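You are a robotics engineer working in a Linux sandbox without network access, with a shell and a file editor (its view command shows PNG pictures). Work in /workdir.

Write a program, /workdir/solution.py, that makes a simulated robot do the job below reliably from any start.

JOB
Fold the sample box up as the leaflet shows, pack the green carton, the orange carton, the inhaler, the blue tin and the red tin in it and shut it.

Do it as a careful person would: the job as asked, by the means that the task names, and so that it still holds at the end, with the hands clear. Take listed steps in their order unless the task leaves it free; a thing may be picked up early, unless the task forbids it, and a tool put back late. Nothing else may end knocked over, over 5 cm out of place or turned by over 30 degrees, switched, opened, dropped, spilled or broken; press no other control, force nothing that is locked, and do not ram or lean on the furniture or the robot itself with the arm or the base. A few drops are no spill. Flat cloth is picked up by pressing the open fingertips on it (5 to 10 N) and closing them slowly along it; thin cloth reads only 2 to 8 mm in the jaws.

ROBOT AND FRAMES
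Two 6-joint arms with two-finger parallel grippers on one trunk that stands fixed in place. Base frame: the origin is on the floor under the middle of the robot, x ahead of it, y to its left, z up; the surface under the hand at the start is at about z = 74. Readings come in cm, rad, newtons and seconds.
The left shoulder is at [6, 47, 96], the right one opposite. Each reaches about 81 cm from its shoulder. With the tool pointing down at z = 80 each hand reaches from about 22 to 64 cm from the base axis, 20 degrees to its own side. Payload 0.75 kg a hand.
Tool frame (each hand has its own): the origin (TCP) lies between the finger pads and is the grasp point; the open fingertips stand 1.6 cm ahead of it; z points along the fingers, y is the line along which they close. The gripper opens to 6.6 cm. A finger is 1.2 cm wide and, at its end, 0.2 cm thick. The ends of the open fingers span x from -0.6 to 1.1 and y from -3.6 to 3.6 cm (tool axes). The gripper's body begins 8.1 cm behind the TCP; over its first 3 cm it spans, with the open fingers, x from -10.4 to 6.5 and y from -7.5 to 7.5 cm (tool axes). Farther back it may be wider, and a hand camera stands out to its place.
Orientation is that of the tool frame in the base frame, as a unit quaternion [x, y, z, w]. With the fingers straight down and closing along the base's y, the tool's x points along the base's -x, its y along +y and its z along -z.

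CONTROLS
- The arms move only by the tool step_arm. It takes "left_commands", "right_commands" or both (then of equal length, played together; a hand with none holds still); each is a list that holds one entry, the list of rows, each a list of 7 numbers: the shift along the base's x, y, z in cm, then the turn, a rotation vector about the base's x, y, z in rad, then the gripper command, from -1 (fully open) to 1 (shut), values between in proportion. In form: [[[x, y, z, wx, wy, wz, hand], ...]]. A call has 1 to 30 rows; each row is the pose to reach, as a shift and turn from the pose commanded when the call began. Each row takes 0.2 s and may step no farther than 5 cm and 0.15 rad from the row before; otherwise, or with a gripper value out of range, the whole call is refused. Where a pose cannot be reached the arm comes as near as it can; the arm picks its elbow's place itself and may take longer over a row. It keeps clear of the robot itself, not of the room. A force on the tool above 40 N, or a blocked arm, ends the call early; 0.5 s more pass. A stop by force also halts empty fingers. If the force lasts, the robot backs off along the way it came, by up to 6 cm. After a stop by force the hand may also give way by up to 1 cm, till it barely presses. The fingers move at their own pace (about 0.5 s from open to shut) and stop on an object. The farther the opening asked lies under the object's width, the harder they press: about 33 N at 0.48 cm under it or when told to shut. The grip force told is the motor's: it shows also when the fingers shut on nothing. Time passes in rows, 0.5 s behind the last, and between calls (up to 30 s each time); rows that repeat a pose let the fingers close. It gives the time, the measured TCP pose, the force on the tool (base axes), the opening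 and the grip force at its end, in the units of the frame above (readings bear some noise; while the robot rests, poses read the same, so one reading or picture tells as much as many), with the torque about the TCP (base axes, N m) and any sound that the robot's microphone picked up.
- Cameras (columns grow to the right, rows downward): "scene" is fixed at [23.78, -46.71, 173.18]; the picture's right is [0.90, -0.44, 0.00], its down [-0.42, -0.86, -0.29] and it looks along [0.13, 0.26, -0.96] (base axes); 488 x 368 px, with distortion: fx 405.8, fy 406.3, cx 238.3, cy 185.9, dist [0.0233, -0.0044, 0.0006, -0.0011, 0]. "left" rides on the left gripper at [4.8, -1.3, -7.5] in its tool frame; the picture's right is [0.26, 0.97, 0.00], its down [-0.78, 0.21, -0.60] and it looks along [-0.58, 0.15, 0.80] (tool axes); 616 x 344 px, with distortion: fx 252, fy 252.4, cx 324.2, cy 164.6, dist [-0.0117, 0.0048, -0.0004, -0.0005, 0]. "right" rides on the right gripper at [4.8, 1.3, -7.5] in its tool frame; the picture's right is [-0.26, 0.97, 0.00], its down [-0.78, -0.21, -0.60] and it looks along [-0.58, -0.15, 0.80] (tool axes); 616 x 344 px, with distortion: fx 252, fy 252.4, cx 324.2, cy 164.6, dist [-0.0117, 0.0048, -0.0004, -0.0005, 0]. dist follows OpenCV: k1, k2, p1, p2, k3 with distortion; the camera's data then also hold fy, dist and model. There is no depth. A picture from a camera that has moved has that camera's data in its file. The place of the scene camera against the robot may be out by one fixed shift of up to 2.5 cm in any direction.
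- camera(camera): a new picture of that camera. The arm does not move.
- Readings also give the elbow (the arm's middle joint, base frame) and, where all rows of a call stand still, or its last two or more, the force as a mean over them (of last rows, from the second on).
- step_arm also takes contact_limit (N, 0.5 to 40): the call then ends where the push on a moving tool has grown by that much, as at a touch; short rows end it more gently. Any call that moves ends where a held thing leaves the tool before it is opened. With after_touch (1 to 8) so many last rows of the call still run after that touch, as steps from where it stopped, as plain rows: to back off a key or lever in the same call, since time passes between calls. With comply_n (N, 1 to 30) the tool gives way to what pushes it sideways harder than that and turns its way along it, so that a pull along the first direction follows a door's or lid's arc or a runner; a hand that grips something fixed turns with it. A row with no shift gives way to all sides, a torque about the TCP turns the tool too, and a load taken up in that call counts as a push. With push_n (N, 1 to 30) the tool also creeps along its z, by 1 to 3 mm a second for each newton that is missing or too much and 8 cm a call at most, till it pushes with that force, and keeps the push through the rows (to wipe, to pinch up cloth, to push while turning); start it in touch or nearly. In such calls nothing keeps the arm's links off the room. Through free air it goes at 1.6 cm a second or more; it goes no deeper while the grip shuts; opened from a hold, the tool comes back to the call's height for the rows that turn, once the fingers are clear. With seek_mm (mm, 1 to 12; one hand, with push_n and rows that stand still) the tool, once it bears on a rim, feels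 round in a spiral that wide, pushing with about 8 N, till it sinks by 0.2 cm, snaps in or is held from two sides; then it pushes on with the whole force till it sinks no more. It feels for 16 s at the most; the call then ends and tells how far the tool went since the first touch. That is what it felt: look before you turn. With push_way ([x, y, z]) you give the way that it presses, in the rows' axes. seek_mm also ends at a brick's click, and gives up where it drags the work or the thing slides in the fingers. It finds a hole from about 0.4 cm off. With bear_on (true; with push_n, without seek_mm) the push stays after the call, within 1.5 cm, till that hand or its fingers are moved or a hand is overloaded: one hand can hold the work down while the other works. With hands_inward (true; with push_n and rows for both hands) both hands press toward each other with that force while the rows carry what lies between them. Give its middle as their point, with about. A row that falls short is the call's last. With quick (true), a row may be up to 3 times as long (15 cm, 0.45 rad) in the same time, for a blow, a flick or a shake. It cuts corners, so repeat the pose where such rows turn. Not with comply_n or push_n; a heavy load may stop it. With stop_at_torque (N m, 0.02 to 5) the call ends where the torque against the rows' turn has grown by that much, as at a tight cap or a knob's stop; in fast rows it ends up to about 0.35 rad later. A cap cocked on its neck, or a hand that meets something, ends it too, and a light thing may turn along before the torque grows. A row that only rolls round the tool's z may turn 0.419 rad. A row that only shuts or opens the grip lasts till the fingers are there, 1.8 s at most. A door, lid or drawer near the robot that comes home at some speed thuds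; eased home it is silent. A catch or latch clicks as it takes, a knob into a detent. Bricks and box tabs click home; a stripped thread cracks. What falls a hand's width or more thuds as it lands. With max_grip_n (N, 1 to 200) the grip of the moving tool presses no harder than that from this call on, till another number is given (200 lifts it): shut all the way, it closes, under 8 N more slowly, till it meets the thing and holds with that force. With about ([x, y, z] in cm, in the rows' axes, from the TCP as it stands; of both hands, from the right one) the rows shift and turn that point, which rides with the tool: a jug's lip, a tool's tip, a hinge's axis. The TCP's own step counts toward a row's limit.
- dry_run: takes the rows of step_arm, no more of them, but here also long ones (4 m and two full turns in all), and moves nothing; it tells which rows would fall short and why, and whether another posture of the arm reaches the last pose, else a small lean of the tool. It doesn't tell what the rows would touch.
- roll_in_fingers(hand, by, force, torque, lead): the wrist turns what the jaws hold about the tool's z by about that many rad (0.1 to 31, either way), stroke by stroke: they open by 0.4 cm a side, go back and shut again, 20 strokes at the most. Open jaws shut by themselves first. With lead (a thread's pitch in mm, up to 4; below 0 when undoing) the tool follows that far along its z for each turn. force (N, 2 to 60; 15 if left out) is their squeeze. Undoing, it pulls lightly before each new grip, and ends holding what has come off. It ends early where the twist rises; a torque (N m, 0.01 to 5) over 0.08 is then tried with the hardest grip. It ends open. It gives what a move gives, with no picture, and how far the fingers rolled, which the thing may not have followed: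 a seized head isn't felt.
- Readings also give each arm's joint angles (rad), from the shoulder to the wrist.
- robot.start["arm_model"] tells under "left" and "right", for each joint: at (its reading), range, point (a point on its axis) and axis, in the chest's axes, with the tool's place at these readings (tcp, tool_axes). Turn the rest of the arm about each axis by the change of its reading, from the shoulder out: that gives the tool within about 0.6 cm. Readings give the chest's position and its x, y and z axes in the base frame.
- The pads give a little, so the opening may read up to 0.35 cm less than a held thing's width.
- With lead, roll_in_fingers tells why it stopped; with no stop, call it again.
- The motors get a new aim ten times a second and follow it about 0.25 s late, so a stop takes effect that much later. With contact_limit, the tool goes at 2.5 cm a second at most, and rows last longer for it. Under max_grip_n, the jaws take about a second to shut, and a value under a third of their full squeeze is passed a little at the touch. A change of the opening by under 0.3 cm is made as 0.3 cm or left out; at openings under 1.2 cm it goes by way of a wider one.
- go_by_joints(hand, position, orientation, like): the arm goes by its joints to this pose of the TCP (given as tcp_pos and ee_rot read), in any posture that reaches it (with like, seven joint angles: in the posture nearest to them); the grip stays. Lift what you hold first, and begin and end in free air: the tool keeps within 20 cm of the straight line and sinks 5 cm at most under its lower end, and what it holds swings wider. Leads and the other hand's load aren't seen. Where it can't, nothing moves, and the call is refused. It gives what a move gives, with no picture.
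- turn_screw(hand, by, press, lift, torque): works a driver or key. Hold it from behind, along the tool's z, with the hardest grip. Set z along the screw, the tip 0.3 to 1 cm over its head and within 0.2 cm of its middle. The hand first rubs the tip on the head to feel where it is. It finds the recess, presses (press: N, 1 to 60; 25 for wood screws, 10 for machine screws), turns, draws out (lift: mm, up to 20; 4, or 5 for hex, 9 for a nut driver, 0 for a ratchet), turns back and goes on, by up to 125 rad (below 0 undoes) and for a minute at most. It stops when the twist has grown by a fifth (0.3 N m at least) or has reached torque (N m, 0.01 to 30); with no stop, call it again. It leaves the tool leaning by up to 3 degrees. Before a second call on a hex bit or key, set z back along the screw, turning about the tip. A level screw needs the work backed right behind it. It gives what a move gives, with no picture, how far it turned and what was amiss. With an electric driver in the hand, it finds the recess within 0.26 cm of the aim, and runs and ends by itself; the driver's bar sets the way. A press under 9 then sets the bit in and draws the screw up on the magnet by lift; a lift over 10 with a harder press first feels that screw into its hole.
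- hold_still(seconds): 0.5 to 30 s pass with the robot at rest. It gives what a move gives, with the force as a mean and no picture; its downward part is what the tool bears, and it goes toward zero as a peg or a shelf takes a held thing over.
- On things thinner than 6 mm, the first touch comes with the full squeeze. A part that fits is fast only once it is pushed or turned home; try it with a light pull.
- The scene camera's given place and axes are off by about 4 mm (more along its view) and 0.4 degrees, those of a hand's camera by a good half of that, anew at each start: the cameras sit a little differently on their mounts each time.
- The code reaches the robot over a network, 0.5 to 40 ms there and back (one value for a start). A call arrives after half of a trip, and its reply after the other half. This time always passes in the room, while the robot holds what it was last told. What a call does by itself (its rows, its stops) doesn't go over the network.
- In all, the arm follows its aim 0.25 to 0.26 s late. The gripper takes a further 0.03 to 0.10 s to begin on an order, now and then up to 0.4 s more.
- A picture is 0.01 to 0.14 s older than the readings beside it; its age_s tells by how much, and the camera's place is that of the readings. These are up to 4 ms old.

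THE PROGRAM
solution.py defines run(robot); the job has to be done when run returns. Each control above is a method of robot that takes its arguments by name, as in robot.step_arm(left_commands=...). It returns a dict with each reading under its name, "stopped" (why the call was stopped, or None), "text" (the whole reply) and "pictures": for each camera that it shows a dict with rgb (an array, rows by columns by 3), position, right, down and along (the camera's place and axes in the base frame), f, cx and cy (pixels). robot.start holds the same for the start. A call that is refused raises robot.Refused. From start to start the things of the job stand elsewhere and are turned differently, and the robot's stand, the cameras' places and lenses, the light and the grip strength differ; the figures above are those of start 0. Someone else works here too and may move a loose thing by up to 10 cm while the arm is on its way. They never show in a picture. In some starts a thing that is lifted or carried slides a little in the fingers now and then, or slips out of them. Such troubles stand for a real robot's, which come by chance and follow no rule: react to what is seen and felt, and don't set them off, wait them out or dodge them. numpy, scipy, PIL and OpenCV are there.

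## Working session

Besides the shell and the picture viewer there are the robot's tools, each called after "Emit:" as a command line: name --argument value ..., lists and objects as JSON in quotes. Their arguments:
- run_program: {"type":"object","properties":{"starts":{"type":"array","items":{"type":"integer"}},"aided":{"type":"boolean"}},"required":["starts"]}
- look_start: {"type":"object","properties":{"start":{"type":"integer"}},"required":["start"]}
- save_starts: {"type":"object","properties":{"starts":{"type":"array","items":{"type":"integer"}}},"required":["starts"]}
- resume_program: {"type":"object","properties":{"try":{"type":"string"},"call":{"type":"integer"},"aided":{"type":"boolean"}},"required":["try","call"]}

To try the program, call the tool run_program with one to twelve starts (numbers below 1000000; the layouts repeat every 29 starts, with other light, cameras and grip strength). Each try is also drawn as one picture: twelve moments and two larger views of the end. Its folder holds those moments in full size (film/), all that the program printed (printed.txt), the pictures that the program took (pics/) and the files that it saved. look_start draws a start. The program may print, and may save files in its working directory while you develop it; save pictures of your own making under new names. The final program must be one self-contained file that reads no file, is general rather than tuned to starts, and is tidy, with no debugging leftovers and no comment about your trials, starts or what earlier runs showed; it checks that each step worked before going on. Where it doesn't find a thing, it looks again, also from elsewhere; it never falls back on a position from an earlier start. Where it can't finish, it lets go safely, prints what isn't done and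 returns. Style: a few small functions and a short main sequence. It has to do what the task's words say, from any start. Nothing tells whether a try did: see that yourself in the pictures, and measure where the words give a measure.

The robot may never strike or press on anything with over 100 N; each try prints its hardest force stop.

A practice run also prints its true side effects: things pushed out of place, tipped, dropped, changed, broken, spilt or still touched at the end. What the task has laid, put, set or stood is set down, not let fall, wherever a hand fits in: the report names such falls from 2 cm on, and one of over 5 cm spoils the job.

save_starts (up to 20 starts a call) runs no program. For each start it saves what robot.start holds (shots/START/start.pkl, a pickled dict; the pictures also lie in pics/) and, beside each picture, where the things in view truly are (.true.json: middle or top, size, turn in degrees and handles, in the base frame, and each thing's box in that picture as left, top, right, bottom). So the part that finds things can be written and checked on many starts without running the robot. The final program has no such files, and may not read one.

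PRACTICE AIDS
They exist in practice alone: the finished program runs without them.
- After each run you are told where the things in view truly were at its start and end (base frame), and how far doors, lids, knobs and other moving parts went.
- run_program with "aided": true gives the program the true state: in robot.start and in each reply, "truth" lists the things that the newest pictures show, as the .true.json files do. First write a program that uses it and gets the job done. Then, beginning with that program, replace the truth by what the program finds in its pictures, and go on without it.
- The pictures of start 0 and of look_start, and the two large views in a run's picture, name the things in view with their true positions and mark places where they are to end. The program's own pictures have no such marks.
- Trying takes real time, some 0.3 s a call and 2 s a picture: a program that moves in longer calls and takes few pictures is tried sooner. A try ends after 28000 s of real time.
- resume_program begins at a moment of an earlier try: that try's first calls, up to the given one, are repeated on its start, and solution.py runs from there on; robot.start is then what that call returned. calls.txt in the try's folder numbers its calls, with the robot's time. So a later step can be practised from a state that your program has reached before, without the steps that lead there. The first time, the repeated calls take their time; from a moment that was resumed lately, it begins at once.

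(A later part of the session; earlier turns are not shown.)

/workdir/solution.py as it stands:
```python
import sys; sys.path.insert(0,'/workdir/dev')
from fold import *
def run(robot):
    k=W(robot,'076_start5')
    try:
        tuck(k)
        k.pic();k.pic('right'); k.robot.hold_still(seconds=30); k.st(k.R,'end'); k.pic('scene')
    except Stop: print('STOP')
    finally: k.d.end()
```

```bash
cd /workdir; cat src/p7.py src/p9.py; cat dev/lib.py dev/devkit.py
```

```text
# ---------------------------------------------------------------- rolling the front wall over the ears

ACROSS = lying(0, 0, 90, 0)     # x along v


def leaning(degrees):
    """Fingers that point down, and by so much toward the back of the box."""
    return -np.r_[0, polar(degrees)[::-1]]


def pinning(side):
    return tool(leaning(-35), side * X, np.array([0, -3, 0.45]))


PIN = Stance('right', lambda side: [pinning(side)], SIDES)
ROLL = Stance('left', lambda u, side: [shift(u, 0, 0) @ ACROSS @ T for T in (
    jaws(side, -45, OPEN, 5.6, 6.4), jaws(side, -20, 5, 2.4, 4.9), jaws(side, 2, 1, 6.3, 0.7))], (0,), SIDES)


def bear_on(arm, T, width):
    """Hold the floor of the box down till this hand is moved again."""
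    arm.travel(T @ shift(0, 0, -8), width)
    arm.settle()
    arm.land(T)
    arm.press(T, force=15, rest=4, bear_on=True)


def roll_over(arm, C, side, start):
    """Push the front wall upright with one finger and lead the inner wall down behind the ears with the other."""
    def pushing(angle, tilt, width=OPEN, gap=0):
        outer = (7.16, CARD / 2) + polar(angle, 3.6) + polar(angle - 90, CARD / 2) + polar(tilt, gap)
        return C @ jaws(side, tilt, width, *outer - polar(tilt, width)), width

    def leading(angle, tilt, gap=0):
        inner = (6.48, 5.05) + polar(angle, 3.9) + polar(angle - 90, CARD / 2)
        width = (7.3 - inner[0]) / np.cos(tilt * DEG) - gap
        return C @ jaws(side, tilt, width, *inner), width
    first = pushing(start, -42, gap=0.75)[0]
    arm.travel(first @ shift(0, 0, -5), over=12)
    arm.settle()
    for way in ([first], [pushing(a, -43) for a in (start, 58, 70)], [pushing(a, -45) for a in (80, 90)],
                [pushing(90, -47, w) for w in (6, 5.6)], [leading(160, -36)], [leading(175, -27)], [leading(190, -20)],
                [leading(205, -14)], [leading(220, -9, 0.2)]):
        arm.follow(*way, tries=3)


def squeeze_home(arm, C, side):
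    """Squeeze the two walls together low down, rocking the fingers till the tabs click into their slots."""
    def hand(tilt, width, z):
        return C @ jaws(side, tilt, width, 7.3 - width * np.cos(tilt * DEG), z)
    for tilt, width, z in ((-4, 3.9, 1.4), (0, 3.6, 0.65), (0, 2.6, 0.6)):
        arm.follow((hand(tilt, width, z), width))
    arm.follow((hand(0, 1.9, 0.6), 0), tries=1, rest=8, max_grip_n=200)
    for _ in range(6):
        for tilt, z in ((-11, 0.8), (1, 0.6)):
            arm.follow(hand(tilt, arm.opening() - 0.15, z), tries=1, rest=3)
        if arm.clicks >= 2 or arm.opening() < 0.9:
            return True
    return False


def lock_front(job):
    """Leaflet step 5."""
    def act():
        job.make_room(ROLL, PIN)
        u, side = job.choose(ROLL)
        job.park(job.right)
        job.left.travel(shift(0, 6, 9) @ job.box() @ ROLL.poses[ROLL.choices.index((u, side)), 0], over=14)
        job.look()
        bear_on(job.right, job.box() @ pinning(*job.choose(PIN)), 3)
        C = job.box() @ shift(u, 0, 0) @ ACROSS
        roll_over(job.left, C, side, job.angle('front'))
        job.locked = squeeze_home(job.left, C, side)
        job.left.let_go()
        job.right.let_go()
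        need(job.locked)
        for name, angle in LOCKED.items():
            job.belief.expect(name, angle, 0.5)
        job.park(job.left)
        job.look({'front': 90})
        job.locked = job.angle('front') > 80
    job.attempts(4, 'the front wall is not locked', lambda: job.locked, act, lambda: {'front': 50, 'top': 72, 'inner': 25})


def crease_lid(job):
    """The folds of leaflet step 7, which are made while the table still backs the lid."""
    for k, panel in enumerate(LID_PARTS):
        panel.fold(job, [p.stance for p in LID_PARTS[k + 1:]])


# ---------------------------------------------------------------- raising the back wall and the lid

def on_lid(back, lid, flap=0, panel='lid'):
    angles = {'back': back, 'lid': lid, 'flap': flap}
    return panel_frames([angles.get(name, 0) * DEG for name in NAMES])[NAMES.index(panel)]


def spreading(end, side, width, z=CARD):
    return lying(6 * end, -9.9, 90 - 9 * end, 0) @ jaws(side, 25, width, 0, z), width


def on_wing(side, back, lid=0):
    return on_lid(back, lid) @ tool(leaning(-45), side * X, np.array([8.6, -19.5, 2]))


def holding_down(side):
    return tool(leaning(23), side * Y, np.array([-4, -1, 0.4]))


SPREAD = {end: Stance('right', lambda side: [spreading(end, side, w)[0] for w in (0.2, OPEN)], SIDES) for end in SIDES}
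HOLD = Stance('left', lambda side: [holding_down(side)], [1])
RAISE = Stance('right', lambda side: [on_wing(side, back, 4) for back in (0, 45, 90)], SIDES)


def spread_ear(job, end):
    """Stand behind a back ear and open the fingers, so that it sets square and lets the back wall come up."""
    name = ('far' if end > 0 else 'near') + ' back ear'

    def act():
        job.make_room(SPREAD[end], later=[*SPREAD.values(), HOLD, RAISE])
        arm, B, (side,) = job.right, job.box(), job.choose(SPREAD[end])
        arm.travel(B @ spreading(end, side, 0.2, 6.5)[0], 0.2)
        arm.settle()
        arm.land(B @ spreading(end, side, 0.2)[0])
        arm.press((B @ spreading(end, side, OPEN)[0], OPEN), force=10, finger=side * 2, speed=4, rest=10)
        arm.press((B @ spreading(end, side, 3)[0], 3), force=4, finger=side * 2, speed=6)
        arm.move(shift(0, 0, 7) @ arm.goal, free=True)
        job.overlook(arm, (6 * end, -7, 0))
        job.belief.expect(name, 86, 3)
        job.look()
    job.attempts(3, f'the {name} is in the way', lambda: job.angle(name) > 79, act)


def raise_lid(job):
    """Leaflet step 6: with the floor held down, the lid is led up by a wing till the back wall stands."""
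    def act():
        job.make_room(RAISE, HOLD)
        arm, B, (side,) = job.right, job.box(), job.choose(RAISE)
        first = B @ on_wing(side, job.angle('back'), job.angle('lid'))
        arm.travel(first @ shift(0, 0, -5), 3)
        bear_on(job.left, B @ holding_down(1), 0.2)
        arm.settle()
        arm.move(first, 0, max_grip_n=200)
        arm.move(*[B @ on_wing(side, back, 4) for back in range(10, 81, 10) if back > job.angle('back')], speed=8, holding=True)
        arm.follow(B @ on_wing(side, 90, 4), holding=True, rest=7)
        arm.move(*[B @ on_wing(side, back, 95 - back) for back in (80, 70, 60, 50, 40, 28)], speed=8, rest=12)
        arm.move(B @ on_wing(side, 34, 50), B @ on_wing(side, 40, 33), speed=8)
        arm.move(3, arm.goal @ shift(0, 0, -6))
        job.left.let_go()
        job.park(job.left)
        job.park(arm)
        job.look({'back': 42, 'lid': 20})
    for end in SIDES:
        spread_ear(job, end)
    job.attempts(3, 'the back wall does not stand', lambda: job.angle('back') > 30, act, lambda: {'back': 20, 'lid': 5})


# ---------------------------------------------------------------- shutting

def lid_spot(back, lid, gap=0):
    return at(on_lid(back, lid), (0, -16.24, -0.25 - gap))


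def pushing_lid(side, back, lid, gap=0):
    return tool(leaning(-55 + max(0, back + lid - 70) / 3), side * X, lid_spot(back, lid, gap))


def astride(side, lid, behind=-7.5, width=None):
    """One fingertip on the lid and the other behind the back wall, or, with a width given, still above it."""
    d = lid_spot(90, lid)[1:] - (behind, 4.1)
    lean, width = (25, width) if width else (np.arctan2(d[1], d[0]) / DEG, norm(d))
    return tool(leaning(-lean), side * Y, lid_spot(90, lid), side * width / 2), width


def fronting(side, v, z):
    return tool(leaning(45), side * X, np.array([0, v, z]))


def on_flap(side, lid, flap, gap=0):
    return fronting(side, *at(on_lid(90, lid, flap, 'flap'), (0, -27.56, -0.25 - gap))[1:])


LOWER = Stance('right', lambda side, turned: [pushing_lid(side, 42, 20), pushing_lid(side, 90, 55), astride(turned, 55, width=0.2)[0],
                                              astride(turned, 62)[0], astride(turned, 92)[0]], SIDES, SIDES)
TUCK = Stance('left', lambda side: [fronting(side, 10.5, 4), fronting(side, 7.5, 4), on_flap(side, 66, 108)], SIDES)


def lower_lid(job, side, turned):
    """Push the lid over till its wings are in, and end astride its crease."""
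    arm, B, back, lid = job.right, job.box(), job.angle('back'), job.angle('lid')
    first = B @ pushing_lid(side, back, lid, 1)
    arm.travel(shift(*-5 * B[:3, 1]) @ first, 0.2, over=23)
    arm.move(first, free=True)
    arm.settle()
    for angles in ((back, lid), (65, lid + 3), (90, min(lid + 10, 50)), (90, 55)):
        arm.follow(B @ pushing_lid(side, *angles))
    arm.move(*[(B @ astride(turned, 55, width=w)[0], w) for w in (0.2, 6.4)], speed=8)
    for behind in (-8.2, -7.5):
        T, width = astride(turned, 62, behind)
        arm.follow((B @ T, width))


def tuck_flap(job, side, turned):
    """Bend the flap back with the left hand while the right lowers the lid, and push the lid home."""
    left, right, B = job.left, job.right, job.box()

    def lower(lid):
        T, width = astride(turned, lid)
        right.follow((B @ T, width), speed=5)
    left.move(B @ fronting(side, 10.5, 5), B @ fronting(side, 10.5, 10.5), B @ on_flap(side, 62, job.angle('flap'), 1.2), free=True)
    left.settle()
    left.follow(B @ on_flap(side, 62, 85), speed=5)
    for lid, flap in ((66, 108), (71, 108), (76, 104)):
        left.follow(B @ on_flap(side, lid, flap), speed=5)
        lower(lid)
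    left.move(left.goal @ shift(0, 0, -2), speed=5)
    for lid in (84, 93):
        lower(lid)
    right.move(OPEN, shift(*Z - 0.3 * B[:3, 1]) @ right.goal)
    right.move(shift(*8 * Z - 4 * B[:3, 1]) @ right.goal, free=True)


def shut_lid(job):
    """Leaflet step 8."""
    def act():
        job.make_room(LOWER, TUCK)
        (side,), (push, turned), B = job.choose(TUCK), job.choose(LOWER), job.box()
        job.left.travel(B @ fronting(side, 9.5, 4), over=10)
        job.left.settle()
        job.left.move(B @ fronting(side, 7.5, 4), speed=5)
        lower_lid(job, push, turned)
        tuck_flap(job, side, turned)
        job.park(job.left)
        job.overlook(job.right, (0, 0, 0), 22)
        job.belief.expect('flap', 88, 3)
        job.look({'back': 88, 'lid': 92})
    job.attempts(3, 'the lid does not stay shut', lambda: job.angle('back') + job.angle('lid') > 174, act,
                 lambda: {'back': 45, 'lid': 45})


# ---------------------------------------------------------------- the job

STEPS = (('find the things', survey), ('fold the walls', fold_walls), ('lock the front wall', lock_front),
         ('crease the lid', crease_lid), ('raise the lid', raise_lid), ('shut the lid', shut_lid))


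def run(robot):
    job = Job(robot)
    for k, (_, step) in enumerate(STEPS):
        try:
            step(job)
        except (Failed, robot.Refused) as error:
            job.release()
            print(f'Stopped, as {error}. Not done: ' + ', '.join(name for name, _ in STEPS[k:]))
            return
import glob,os,sys,pickle,json,time
for _f in sorted(glob.glob('/workdir/src/p[0-9].py')): exec(compile(open(_f).read(),_f,'exec'),globals())
np.set_printoptions(precision=2,suppress=True,linewidth=170)
def things(n):
    T={}
    for f in glob.glob(f'/workdir/shots/{n}/pics/*.true.json'):
        for t in json.load(open(f))['things']: T[t['name']]=t
    return T
def grid(ims,n):
    ims=list(ims); h=max(i.shape[0] for i in ims); w=max(i.shape[1] for i in ims)
    ims=[cv2.copyMakeBorder(i,0,h-i.shape[0],0,w-i.shape[1],0) for i in ims]
    while len(ims)%n: ims.append(ims[0]*0)
    return np.vstack([np.hstack(ims[i:i+n]) for i in range(0,len(ims),n)])
def xyw(T): return '(%5.1f %5.1f %4.0f)'%(T[0,3],T[1,3],heading(T))
import pickle, os, time
from core import *
np.set_printoptions(precision=2,suppress=True,linewidth=170)
TRUE={'front':'front wall','top':'wall top','inner':'inner wall','back':'back wall','lid':'lid','flap':'lid flap'}
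for a,b in (('far','left'),('near','right')):
    TRUE.update({a+' side':b+' side',a+' front ear':b+' front ear',a+' back ear':b+' back ear',a+' wing':b+' lid wing'})
SHORT={n:''.join(w[0] for w in n.split()).upper() if ' ' in n else n for n in TRUE}
class Proxy:
    def __init__(s,robot,n=0): s._r=robot; s.n=n; s.start=robot.start; s.Refused=robot.Refused; s.last=robot.start; s.log=[]; s.pics=[]; s.before=lambda:None
    def __getattr__(s,name):
        f=getattr(s._r,name)
        def call(**kw):
            s.before(); r=f(**kw); s.n+=1; s.last=r
            if name=='camera': s.pics.append((s.n,kw['camera'],r['pictures'][kw['camera']],r.get('truth')))
            else:
                s.log.append((s.n,name,kw,{k:v for k,v in r.items() if k!='pictures'}))
                ex=[l for l in r['text'].split('\n') if 'reach' in l or not l.startswith(('left','right','chest','t:','stop'))]
                if r.get('stopped') or ex: print('  !',s.n,(r.get('stopped') or '')[:80],ex)
            return r
        return call
def truth(robot):
    T={t['name'].replace('sample box ',''):t for t in robot.last.get('truth') or []}
    b=T.get('sample box'); s=''
    if b: s='box %s %s tilt %s | '%(b['centre'],round((b['yaw']+360)%360-180),b['tilt'])
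    return s+' '.join('%s=%.1f'%(SHORT[n],T[m]['now']) for n,m in TRUE.items() if m in T and abs(T[m]['now'])>0.25)
def believed(b):
    x=b.x[b.BOX]
    return 'box [%.1f %.1f] %.1f | '%(x[3],x[4],x[2]/DEG)+' '.join('%s=%d~%d'%(SHORT[n],round(b.angle(n)),b.doubt(n)) for n in TRUE if abs(b.angle(n))>0.25)
def draw(pic,f,sc=1,label=''):
    im=cv2.resize(np.ascontiguousarray(pic['rgb'][:,:,::-1]),None,fx=sc,fy=sc,interpolation=cv2.INTER_CUBIC)
    if f:
        for p,t,ok,s in zip(f['px'],f['kind'],f['met'],f['seen']):
            if s: cv2.circle(im,tuple(((p+0.5)*sc-0.5).round().astype(int)),1,((0,255,0),(255,255,0),(0,255,255))[t] if ok else (0,0,255),-1)
    cv2.putText(im,label,(4,16),0,0.55,(255,0,255),2)
    return im
def grid(ims,n):
    ims=list(ims); h=max(i.shape[0] for i in ims); w=max(i.shape[1] for i in ims)
    ims=[cv2.copyMakeBorder(i,0,h-i.shape[0],0,w-i.shape[1],0) for i in ims]
    while len(ims)%n: ims.append(ims[0]*0)
    return np.vstack([np.hstack(ims[i:i+n]) for i in range(0,len(ims),n)])
class Dev:
    def __init__(s,robot,ck=None):
        s.robot=Proxy(robot); s.b=Belief(); s.ims=[]
        s.R=Arm(s.robot,s.b,'right'); s.L=Arm(s.robot,s.b,'left')
        s.snaps={}; s.robot.before=s.snap; s.K=None
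        if ck:
            d=pickle.load(open('/workdir/runs/'+(ck if ck.endswith('pkl') else ck+'/snaps.pkl'),'rb'))
            if 'n' not in d:
                s.snaps=d; d=min(d.values(),key=lambda v:abs(v['t']-robot.start['t'])); print('resumed at',d['n'])
                s.snaps={k:v for k,v in s.snaps.items() if k<=d['n']}
            s.robot.n=d['n']; s.b.x,s.b.P=d['x'].copy(),d['P'].copy(); s.K=d.get('K')
            s.R.__dict__.update(d['R']); s.L.__dict__.update(d['L'])
    def snap(s):
        f=lambda a:{k:({q:w for q,w in v.items() if q not in('pictures','truth','text','arm_model')} if k=='reading' else v) for k,v in a.__dict__.items() if k not in('robot','belief')}
        s.snaps[s.robot.n]=dict(n=s.robot.n,t=s.robot.last.get('t',-99),x=s.b.x.copy(),P=s.b.P.astype(np.float64).copy(),R=f(s.R),L=f(s.L),K=s.K)
    def ck(s,name):
        f=lambda a:{k:v for k,v in a.__dict__.items() if k not in('robot','belief')}
        pickle.dump(dict(n=s.robot.n,x=s.b.x,P=s.b.P,R=f(s.R),L=f(s.L)),open(name+'.pkl','wb')); print('CK',name,s.robot.n)
    def look(s,name,label='',fit=True,**kw):
        pic=s.robot.camera(camera=name)['pictures'][name]
        f=s.b.update(name,pic,**kw) if fit else None
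        s.ims.append(draw(pic,f,label='%d %s'%(s.robot.n,label)))
        if fit: print('look',s.robot.n,name,label,*(('met %d/%d'%(f['met'].sum(),f['seen'].sum()),believed(s.b)) if f else ()),'|| TRUE',truth(s.robot))
    def state(s,a,label=''):
        Bi=inv(s.b.box()); T=a.pose()
        print('  ',s.robot.n,label,a.side[0],'tip',at(Bi@T,(0,0,1.6)),'err',Bi[:3,:3]@(T[:3,3]-a.goal[:3,3]),'rot',Bi[:3,:3]@rotvec(T[:3,:3]@a.goal[:3,:3].T)/DEG,'w',a.opening(),'gf',a.reading[a.side+'_grip_force'],'F',Bi[:3,:3]@a.reading[a.side+'_wrist_force'],'|',truth(s.robot))
    def end(s,n=3):
        if s.ims: cv2.imwrite('views.png',grid(s.ims,n))
        pickle.dump((s.robot.log,s.robot.pics),open('log.pkl','wb'))
        s.snap(); pickle.dump(s.snaps,open('snaps.pkl','wb'))
DOWN=np.diag([-1.,1,-1])
def reach_ok(a,T,m=0.08):
    q=ik(a.sign,T)
    return q[2]>0.45 and np.all(q>LIMITS[:,0]+m) and np.all(q<LIMITS[:,1]-m) and abs(q[3])<1.8 and q[4]>0.3
def calibrate(d,NR=8,NL=6):
    rng=np.random.default_rng(1); R,L=d.R,d.L
    box=[t for t in d.robot.start['truth'] if t['name']=='sample box'][0]; c=np.array(box['centre'])
    d.b.place(c[0],c[1],((box['yaw']+360)%360-180)*DEG,0.3,DEG)
    L.move(pose(DOWN,(32,32,105)),free=True)
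    for a,N in ((R,NR),(L,NL)):
        n=0
        for it in range(20000):
            if n>=N: break
            tilt=rng.uniform(-0.6,0.6,2) if a is R else rng.uniform(-0.9,0.9,2)
            Rm=rot([*tilt,0])@rot(Z*rng.uniform(-1.7,1.7))@DOWN
            look=Rm@np.array([-0.42,-0.15*a.sign,0.9])
            if look[2]>-0.7: continue
            cam=c+[*rng.uniform(-6,6,2),0]+(Y*5 if a is L else 0)-look*rng.uniform(22,28)
            p=cam-Rm@np.array([4.8,1.3*a.sign,-7.5]); T=pose(Rm,p); wr=p-20*Rm[:,2]
            if p[2]<82 or p[0]<26 or p[0]>42 or wr[0]>45 or wr[0]<22 or not reach_ok(a,T): continue
            w=rotvec(Rm@a.goal[:3,:3].T)
            if n and not 0.6<norm(w)<1.4: continue
            if not all(reach_ok(a,pose(rot(w*f)@a.goal[:3,:3],a.goal[:3,3]*(1-f)+p*f)) for f in (0.25,0.5,0.75)): continue
            a.move(T,free=True); err(d,a); d.look(a.side,reaches=(22,22,14,14,8,4,3,3)); n+=1
        a.move(pose(DOWN,(32,-35*a.sign,98)),free=True)
    d.look('scene',reaches=(16,12,8,4,3,3)); print(d.b.x[:30]); d.ims=[]
def tool(z,y,tip,offset=0):
    """The tool pose whose fingers point along z and close along y, with the point `offset` along y from the tips' middle at tip."""
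    z=unit(z); y=unit(np.asarray(y,float)-z*(z@y)); R=np.array([np.cross(y,z),y,z]).T
    return pose(R,np.asarray(tip,float)-R@(TIP+Y*offset))
def tips(d,a):
    T=inv(d.b.box())@a.pose(); w=a.opening()/2
    return at(T,TIP-Y*w),at(T,TIP+Y*w)
def watch(d,a,eye,target):
    look=unit(np.array(target,float)-eye); right=unit(np.cross(look,Z)); C=pose(np.array([right,np.cross(look,right),look]).T,eye)
    best=None
    for spin in np.arange(0,360,10)*DEG:
        T=C@pose(rot(Z*spin))@inv(MOUNT[a.side])
        if reach_ok(a,T) and (best is None or T[2,2]<best[2,2]): best=T
    return best
def st(d,a,label=''):
    Bi=inv(d.b.box()); T=a.pose()
    print(d.robot.n,label,a.side[0],'tips',*tips(d,a),'w',a.opening(),'gf',a.reading[a.side+'_grip_force'],'F',(Bi[:3,:3]@a.reading[a.side+'_wrist_force']).round(),'|',truth(d.robot))
def lean(a,p,deg):
    """Finger direction leaning from the arm's shoulder toward p."""
    h=unit(np.r_[np.asarray(p)[:2]-(6,-47*a.sign),0])
    return h*np.sin(deg*DEG)-Z*np.cos(deg*DEG), np.cross(Z,h)

def err(d,a,label=''):
    T=a.pose(); print(d.robot.n,label,a.side[0],'err',T[:3,3]-a.goal[:3,3],(rotvec(T[:3,:3]@a.goal[:3,:3].T)/DEG).round(1),'dq',(a.joints()-a.wanted)/DEG)
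def tbox(robot):
    b=[t for t in robot.last['truth'] if t['name']=='sample box'][0]
    ax=[t for t in robot.last['truth'] if t['name'] in('sample box front wall','sample box back wall','sample box left side','sample box right side')]
    yaw=(b['yaw']-180)*DEG
    if ax:
        a=np.arctan2(ax[0]['axis'][1],ax[0]['axis'][0]); yaw+=(a-yaw+np.pi/4)%(np.pi/2)-np.pi/4
    return pose(rot(Z*yaw),(*b['centre'][:2],74))
def tang(robot,n):
    return [t['now'] for t in robot.last['truth'] if t['name']=='sample box '+TRUE[n]][0]
class Track:
    def __init__(s,d):
        if d.K is None: d.K=d.b.box()@inv(tbox(d.robot))
        s.d=d; s.K=d.K
    def __call__(s):
        B=s.K@tbox(s.d.robot); s.d.b.x[32:35]=np.arctan2(B[1,0],B[0,0]),B[0,3],B[1,3]; return s.d.b.box()
```

```bash
cd /workdir; df -h . | tail -1; du -sh runs; ls runs/077_start5 runs/077_start5/pics | head -40; head -5 runs/077_start5/calls.txt | cut -c1-200; tail -3 runs/077_start5/calls.txt | cut -c1-200; f=$(ls runs/077_start5/pics/*.json | head -1); cat $f | head -c 1200; cat dev/mock.py; cat dev/calls.py; nproc; free -g
```

```text
/dev/vda        252G  2.6G   79G   4% /
923M	runs
runs/077_start5:
calls.txt
film
film.png
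log.pkl
log.txt
pics
printed.txt
snaps.pkl
solution.py
views.png

runs/077_start5/pics:
577_left.json
577_left.png
578_right.json
578_right.png
586_left.json
586_left.png
587_right.json
587_right.png
589_scene.json
589_scene.png
1 1.5 s step_arm
2 3.9 s step_arm
3 3.9 s camera
4 7.3 s step_arm
5 7.3 s camera
508 793.7 s camera
509 824.2 s hold_still
510 824.2 s camera
{"position": [30.83, -4.9, 90.19], "right": [-0.9371, -0.2916, 0.1918], "down": [-0.3186, 0.9391, -0.1288], "along": [-0.1425, -0.1817, -0.973], "f": 252.0, "cx": 324.2, "cy": 164.6, "fy": 252.4, "dist": [-0.0117, 0.0048, -0.0004, -0.0005, 0], "model": "radial", "age_s": 0.021}"""python dev/mock.py RUN CALL: run solution.py against a kinematic stand-in, to catch errors and unreachable poses."""
import sys,os,pickle,runpy,copy; sys.path.insert(0,'/workdir/dev')
from core import *
out=sys.stdout
class Mock:
    class Refused(Exception): pass
    def __init__(s,run,call):
        log,pics=pickle.load(open(f'/workdir/runs/{run}/log.pkl','rb')); s.pics=pics
        r=min(log,key=lambda e:abs(e[0]-call))[3]; s.r=copy.deepcopy(r); s.start=copy.deepcopy(r); s.aim={}; s.n=call
        sn=pickle.load(open(f'/workdir/runs/{run}/snaps.pkl','rb')); d=min(sn.values(),key=lambda v:abs(v['t']-r['t']))
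        s.aim={'right':d['R']['aim'],'left':d['L']['aim']}
    def step_arm(s,**kw):
        s.n+=1
        for side in SIGN:
            if not kw.get(side+'_commands'): continue
            rows=kw.get(side+'_commands')
            if not rows: continue
            rows=np.array(rows[0]); assert len(rows)<=30; A=s.aim[side]; prev=np.zeros(7); bad=None
            for w in rows:
                if norm(w[:3]-prev[:3])>5 or norm(rotvec(rot(w[3:6])@rot(prev[3:6]).T))>0.15: raise s.Refused('far')
                prev=w; T=pose(rot(w[3:6])@A[:3,:3],A[:3,3]+w[:3]); q=ik(SIGN[side],T)
                if q[2]<0.3 or (q<LIMITS[:,0]).any() or (q>LIMITS[:,1]).any() or q[4]<0.15: bad=q
            if bad is not None: print('call',s.n,side,'LIMIT',bad.round(2),file=out)
            s.aim[side]=T; q=q+SAG*loads(SIGN[side],q,np.zeros(3),0)[0]
            s.r[side+'_joint angles']=list(np.insert(q,2,0)); s.r[side+'_gripper_width']=round(max(0.2,(1-w[6])*3.3),2)
        s.r['t']+=0.5+0.2*len(rows); s.r['stopped']=None; s.r['text']=''
        return copy.deepcopy(s.r)
    def dry_run(s,**kw): return dict(text='')
    def hold_still(s,seconds): s.n+=1; s.r['t']+=seconds; return copy.deepcopy(s.r)
    def camera(s,camera):
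        s.n+=1; return dict(pictures={camera:s.pics[-1][2]},truth=s.r.get('truth'),text='')
os.makedirs('/tmp/mock',exist_ok=True); m=Mock(sys.argv[1],int(sys.argv[2])); os.chdir('/tmp/mock')
runpy.run_path('/workdir/solution.py')['run'](m); print('mock ok; calls',m.n,'t',round(m.r['t']),file=out)
import sys,pickle; sys.path.insert(0,'/workdir/dev')
from fold import *
log,pics=pickle.load(open(f'/workdir/runs/{sys.argv[1]}/log.pkl','rb'))
a,b=int(sys.argv[2]),int(sys.argv[3])
for n,name,kw,r in log:
    if a<=n<=b and name=='step_arm':
      for sd in ('right','left'):
        if sd+'_commands' in kw:
          rows=np.array(kw[sd+'_commands'][0])
          print(n,sd[0],len(rows),rows[-1].round(2),r[sd+'_tcp_pos'],r[sd+'_wrist_force'],r[sd+'_gripper_width'],(r['stopped'] or '')[:60])
          if len(sys.argv)>4: print(rows.round(2))
2
               total        used        free      shared  buff/cache   available
Mem:               3           0           3           0           0           3
Swap:              0           0           0
```

```bash
cd /workdir; cat dev/c4.py dev/c6.py; python - <<'E'
import json
for t in json.load(open('shots/5/pics/000_scene.true.json'))['things']: print(t)
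E
```

```text
import sys; sys.path.insert(0,'/workdir/dev')
from lib import *
res={}
for n in range(40):
    s=pickle.load(open(f'shots/{n}/start.pkl','rb')); T=things(n); b=Belief(); t0=time.time()
    V={c:View(c,s['pictures'][c],b) for c in ('scene','right','left')}
    B,sc=find_blank([V['scene'],V['right']],b,lying(35,-18,0),22,range(-45,46,5))
    tb=T['sample box']; t1=time.time()
    L,ls=find_leaflet([V['scene']]); L2,ls2=find_leaflet([V['right']]); t2=time.time()
    D,ds=find_board([V['scene'],V['left']]); t3=time.time()
    g,o=T['green carton'],T.get('orange carton'); G=lying(*g['centre'][:2],g['yaw'])@shift(0,-10.8,0)
    res[n]=(lying(*tb['centre'][:2],tb['yaw']-180),L,L2,G)
    print('%2d'%n,xyw(inv(res[n][0])@B),'%4.0f'%sc,'leaf',xyw(L),'%.2f'%ls,xyw(L2),'%.2f'%ls2,'board',xyw(inv(G)@D),'%4.0f'%ds,'%.1f %.1f %.1f'%(t1-t0,t2-t1,t3-t2))
pickle.dump(res,open('dev/lay.pkl','wb'))
import sys; sys.path.insert(0,'/workdir/dev')
from lib import *
res=pickle.load(open('dev/lay.pkl','rb'))
EDGE={0:22,2:20,3:22,5:19,10:21,11:20,19:24,21:24,23:25,24:26,25:25,26:26,22:23,27:20}
class Rb:
    start=pickle.load(open('shots/0/start.pkl','rb'))
def go(job,label,*st,later=()):
    now=min(s.room(job.room,job.box()).max() for s in st); walls=[n for n in ('far side','near side') if job.angle(n)>65]
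    out=''
    if walls and now<0.3:
        t=time.time(); p=plan_carry(job,walls,st,later,now)
        if p: job.belief.place(p[2],1); out=' ->%s%s'%(xyw(p[2]).replace(' ','').replace('.0',','),'' if abs(p[1]-between(B0[0],p[2],.5)).max()<.01 else 'via')
        else: out=' NOPLAN'
    B0[0]=job.box(); now=min(s.room(job.room,job.box()).max() for s in st)
    return (' %s%s'%(label,out) if out or now<0.3 else '')+('[%.1f]'%now if now<0.6 and (out or now<0.3) else '')
for n in map(int,sys.argv[1:]) if sys.argv[1:] else range(29):
    job=Job(Rb); B,L,L2,G=res[n]; job.belief.place(B,1); B0=[B]; job.room.leaflet=L; job.room.board=shift(0,0,0.9)@G; job.room.edge=EDGE.get(n,0); ex=lambda **k:[job.belief.expect(a.replace('_',' '),b,1) for a,b in k.items()]
    steps=[p.stance for p in SIDE_WALLS]+list(EARS.values())+[p.stance for p in FRONT_WALL]; s=''; t0=time.time()
    for p in sorted(SIDE_WALLS,key=lambda p:-min(0,p.stance.room(job.room,job.box()).max())): s+=go(job,p.name,p.stance,later=steps[2:]); job.belief.expect(p.name,84,1)
    for k,e in enumerate(EARS): s+=go(job,e,EARS[e],later=steps[3+k:]); job.belief.expect(e,72,1)
    for p,a in zip(FRONT_WALL,(80,44)): s+=go(job,p.name,p.stance,later=steps[-1:]); job.belief.expect(p.name,a,1)
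    s+=go(job,'roll',ROLL,PIN); [job.belief.expect(a,b,1) for a,b in LOCKED.items()]
    for k,(p,a) in enumerate(zip(LID_PARTS,(55,93,93))): s+=go(job,p.name,p.stance,later=[q.stance for q in LID_PARTS[k+1:]]); job.belief.expect(p.name,a,1)
    for e in SIDES: s+=go(job,'spread',SPREAD[e],later=[*SPREAD.values(),HOLD,RAISE])
    s+=go(job,'raise',RAISE,HOLD); ex(back=42,lid=20); s+=go(job,'shut',LOWER,TUCK)
    print('%2d %s %.0fs'%(n,xyw(B),time.time()-t0),s,flush=True)
{'name': 'sample box', 'centre': [37.1, -15.0, 74.1], 'size': [18.3, 14.3, 0.3], 'yaw': -174.0, 'tilt': 0, 'foot_top_z': [74.0, 74.3], 'box': [220, 186, 291, 257]}
{'name': 'green carton', 'centre': [53.1, 24.6, 75.8], 'size': [6.2, 3.6, 1.8], 'yaw': -61.0, 'tilt': 0, 'foot_top_z': [74.9, 76.7], 'box': [142, 107, 165, 122]}
{'name': 'sample box inside', 'top': [37.1, -15.2, 74.3], 'size': [15.6, 10.6], 'yaw': -174.0}
{'name': 'orange carton', 'centre': [47.3, 21.4, 75.8], 'size': [5.6, 3.2, 1.8], 'yaw': -61.0, 'tilt': 0, 'foot_top_z': [74.9, 76.7], 'box': [144, 128, 164, 142]}
{'name': 'inhaler', 'centre': [41.5, 17.7, 75.8], 'size': [7.1, 4.0, 1.9], 'yaw': -61.0, 'tilt': 0, 'foot_top_z': [74.9, 76.8], 'box': [143, 151, 169, 165]}
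{'name': 'blue tin', 'centre': [33.6, 18.1, 75.8], 'size': [3.8, 3.8, 1.8], 'yaw': -61.0, 'tilt': 0, 'foot_top_z': [74.9, 76.7], 'box': [134, 174, 149, 188]}
{'name': 'red tin', 'centre': [37.1, 11.6, 75.8], 'size': [3.4, 3.4, 1.8], 'yaw': -61.0, 'tilt': 0, 'foot_top_z': [74.9, 76.7], 'box': [162, 173, 175, 186]}
{'name': 'sample box front wall', 'centre': [36.0, -5.5, 74.1], 'moves': 'turns', 'axis': [0.99, 0.11, 0.0], 'pivot': [36.3, -7.9, 74.1], 'now': -0.0, 'shut_open': [90.0, 0.0], 'box': [203, 205, 232, 243]}
{'name': 'sample box wall top', 'centre': [35.7, -2.7, 74.1], 'moves': 'turns', 'axis': [0.99, 0.11, 0.0], 'pivot': [35.8, -3.1, 74.1], 'now': -0.0, 'shut_open': [90.0, 0.0], 'box': [201, 202, 215, 237]}
{'name': 'sample box inner wall', 'centre': [35.4, 0.0, 74.1], 'handles': [[35.2, 1.6, 74.1]], 'moves': 'turns', 'axis': [0.99, 0.11, 0.0], 'pivot': [35.7, -2.4, 74.1], 'now': 0.0, 'shut_open': [90.0, 0.0], 'box': [185, 185, 214, 236]}
{'name': 'sample box right front ear', 'centre': [24.5, -6.6, 74.1], 'handles': [[24.7, -4.3, 74.1]], 'moves': 'turns', 'axis': [0.99, 0.11, 0.0], 'pivot': [24.7, -9.6, 74.1], 'now': -0.0, 'shut_open': [90.0, 0.0], 'box': [196, 238, 221, 261]}
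{'name': 'sample box right side', 'centre': [25.5, -16.3, 74.1], 'moves': 'turns', 'axis': [-0.11, 0.99, 0.0], 'pivot': [28.0, -16.1, 74.1], 'now': 0.0, 'shut_open': [90.0, 0.0], 'box': [216, 243, 269, 277]}
{'name': 'sample box left front ear', 'centre': [47.5, -4.1, 74.1], 'handles': [[46.3, -1.9, 74.1]], 'moves': 'turns', 'axis': [0.99, 0.11, 0.0], 'pivot': [47.9, -7.0, 74.1], 'now': -0.0, 'shut_open': [90.0, 0.0], 'box': [234, 163, 248, 179]}
{'name': 'sample box left side', 'centre': [48.6, -13.8, 74.1], 'moves': 'turns', 'axis': [0.11, -0.99, 0.0], 'pivot': [46.2, -14.0, 74.1], 'now': 0.0, 'shut_open': [90.0, 0.0], 'box': [244, 167, 295, 197]}
{'name': 'sample box back wall', 'centre': [38.2, -24.6, 74.1], 'moves': 'turns', 'axis': [-0.99, -0.11, 0.0], 'pivot': [37.9, -22.2, 74.1], 'now': -0.0, 'shut_open': [90.0, 0.0], 'box': [279, 197, 308, 256]}
{'name': 'sample box right back ear', 'centre': [26.6, -25.8, 74.1], 'handles': [[27.3, -27.9, 74.1]], 'moves': 'turns', 'axis': [-0.99, -0.11, 0.0], 'pivot': [26.2, -23.1, 74.1], 'now': 0.0, 'shut_open': [90.0, 0.0], 'box': [265, 265, 273, 279]}
```

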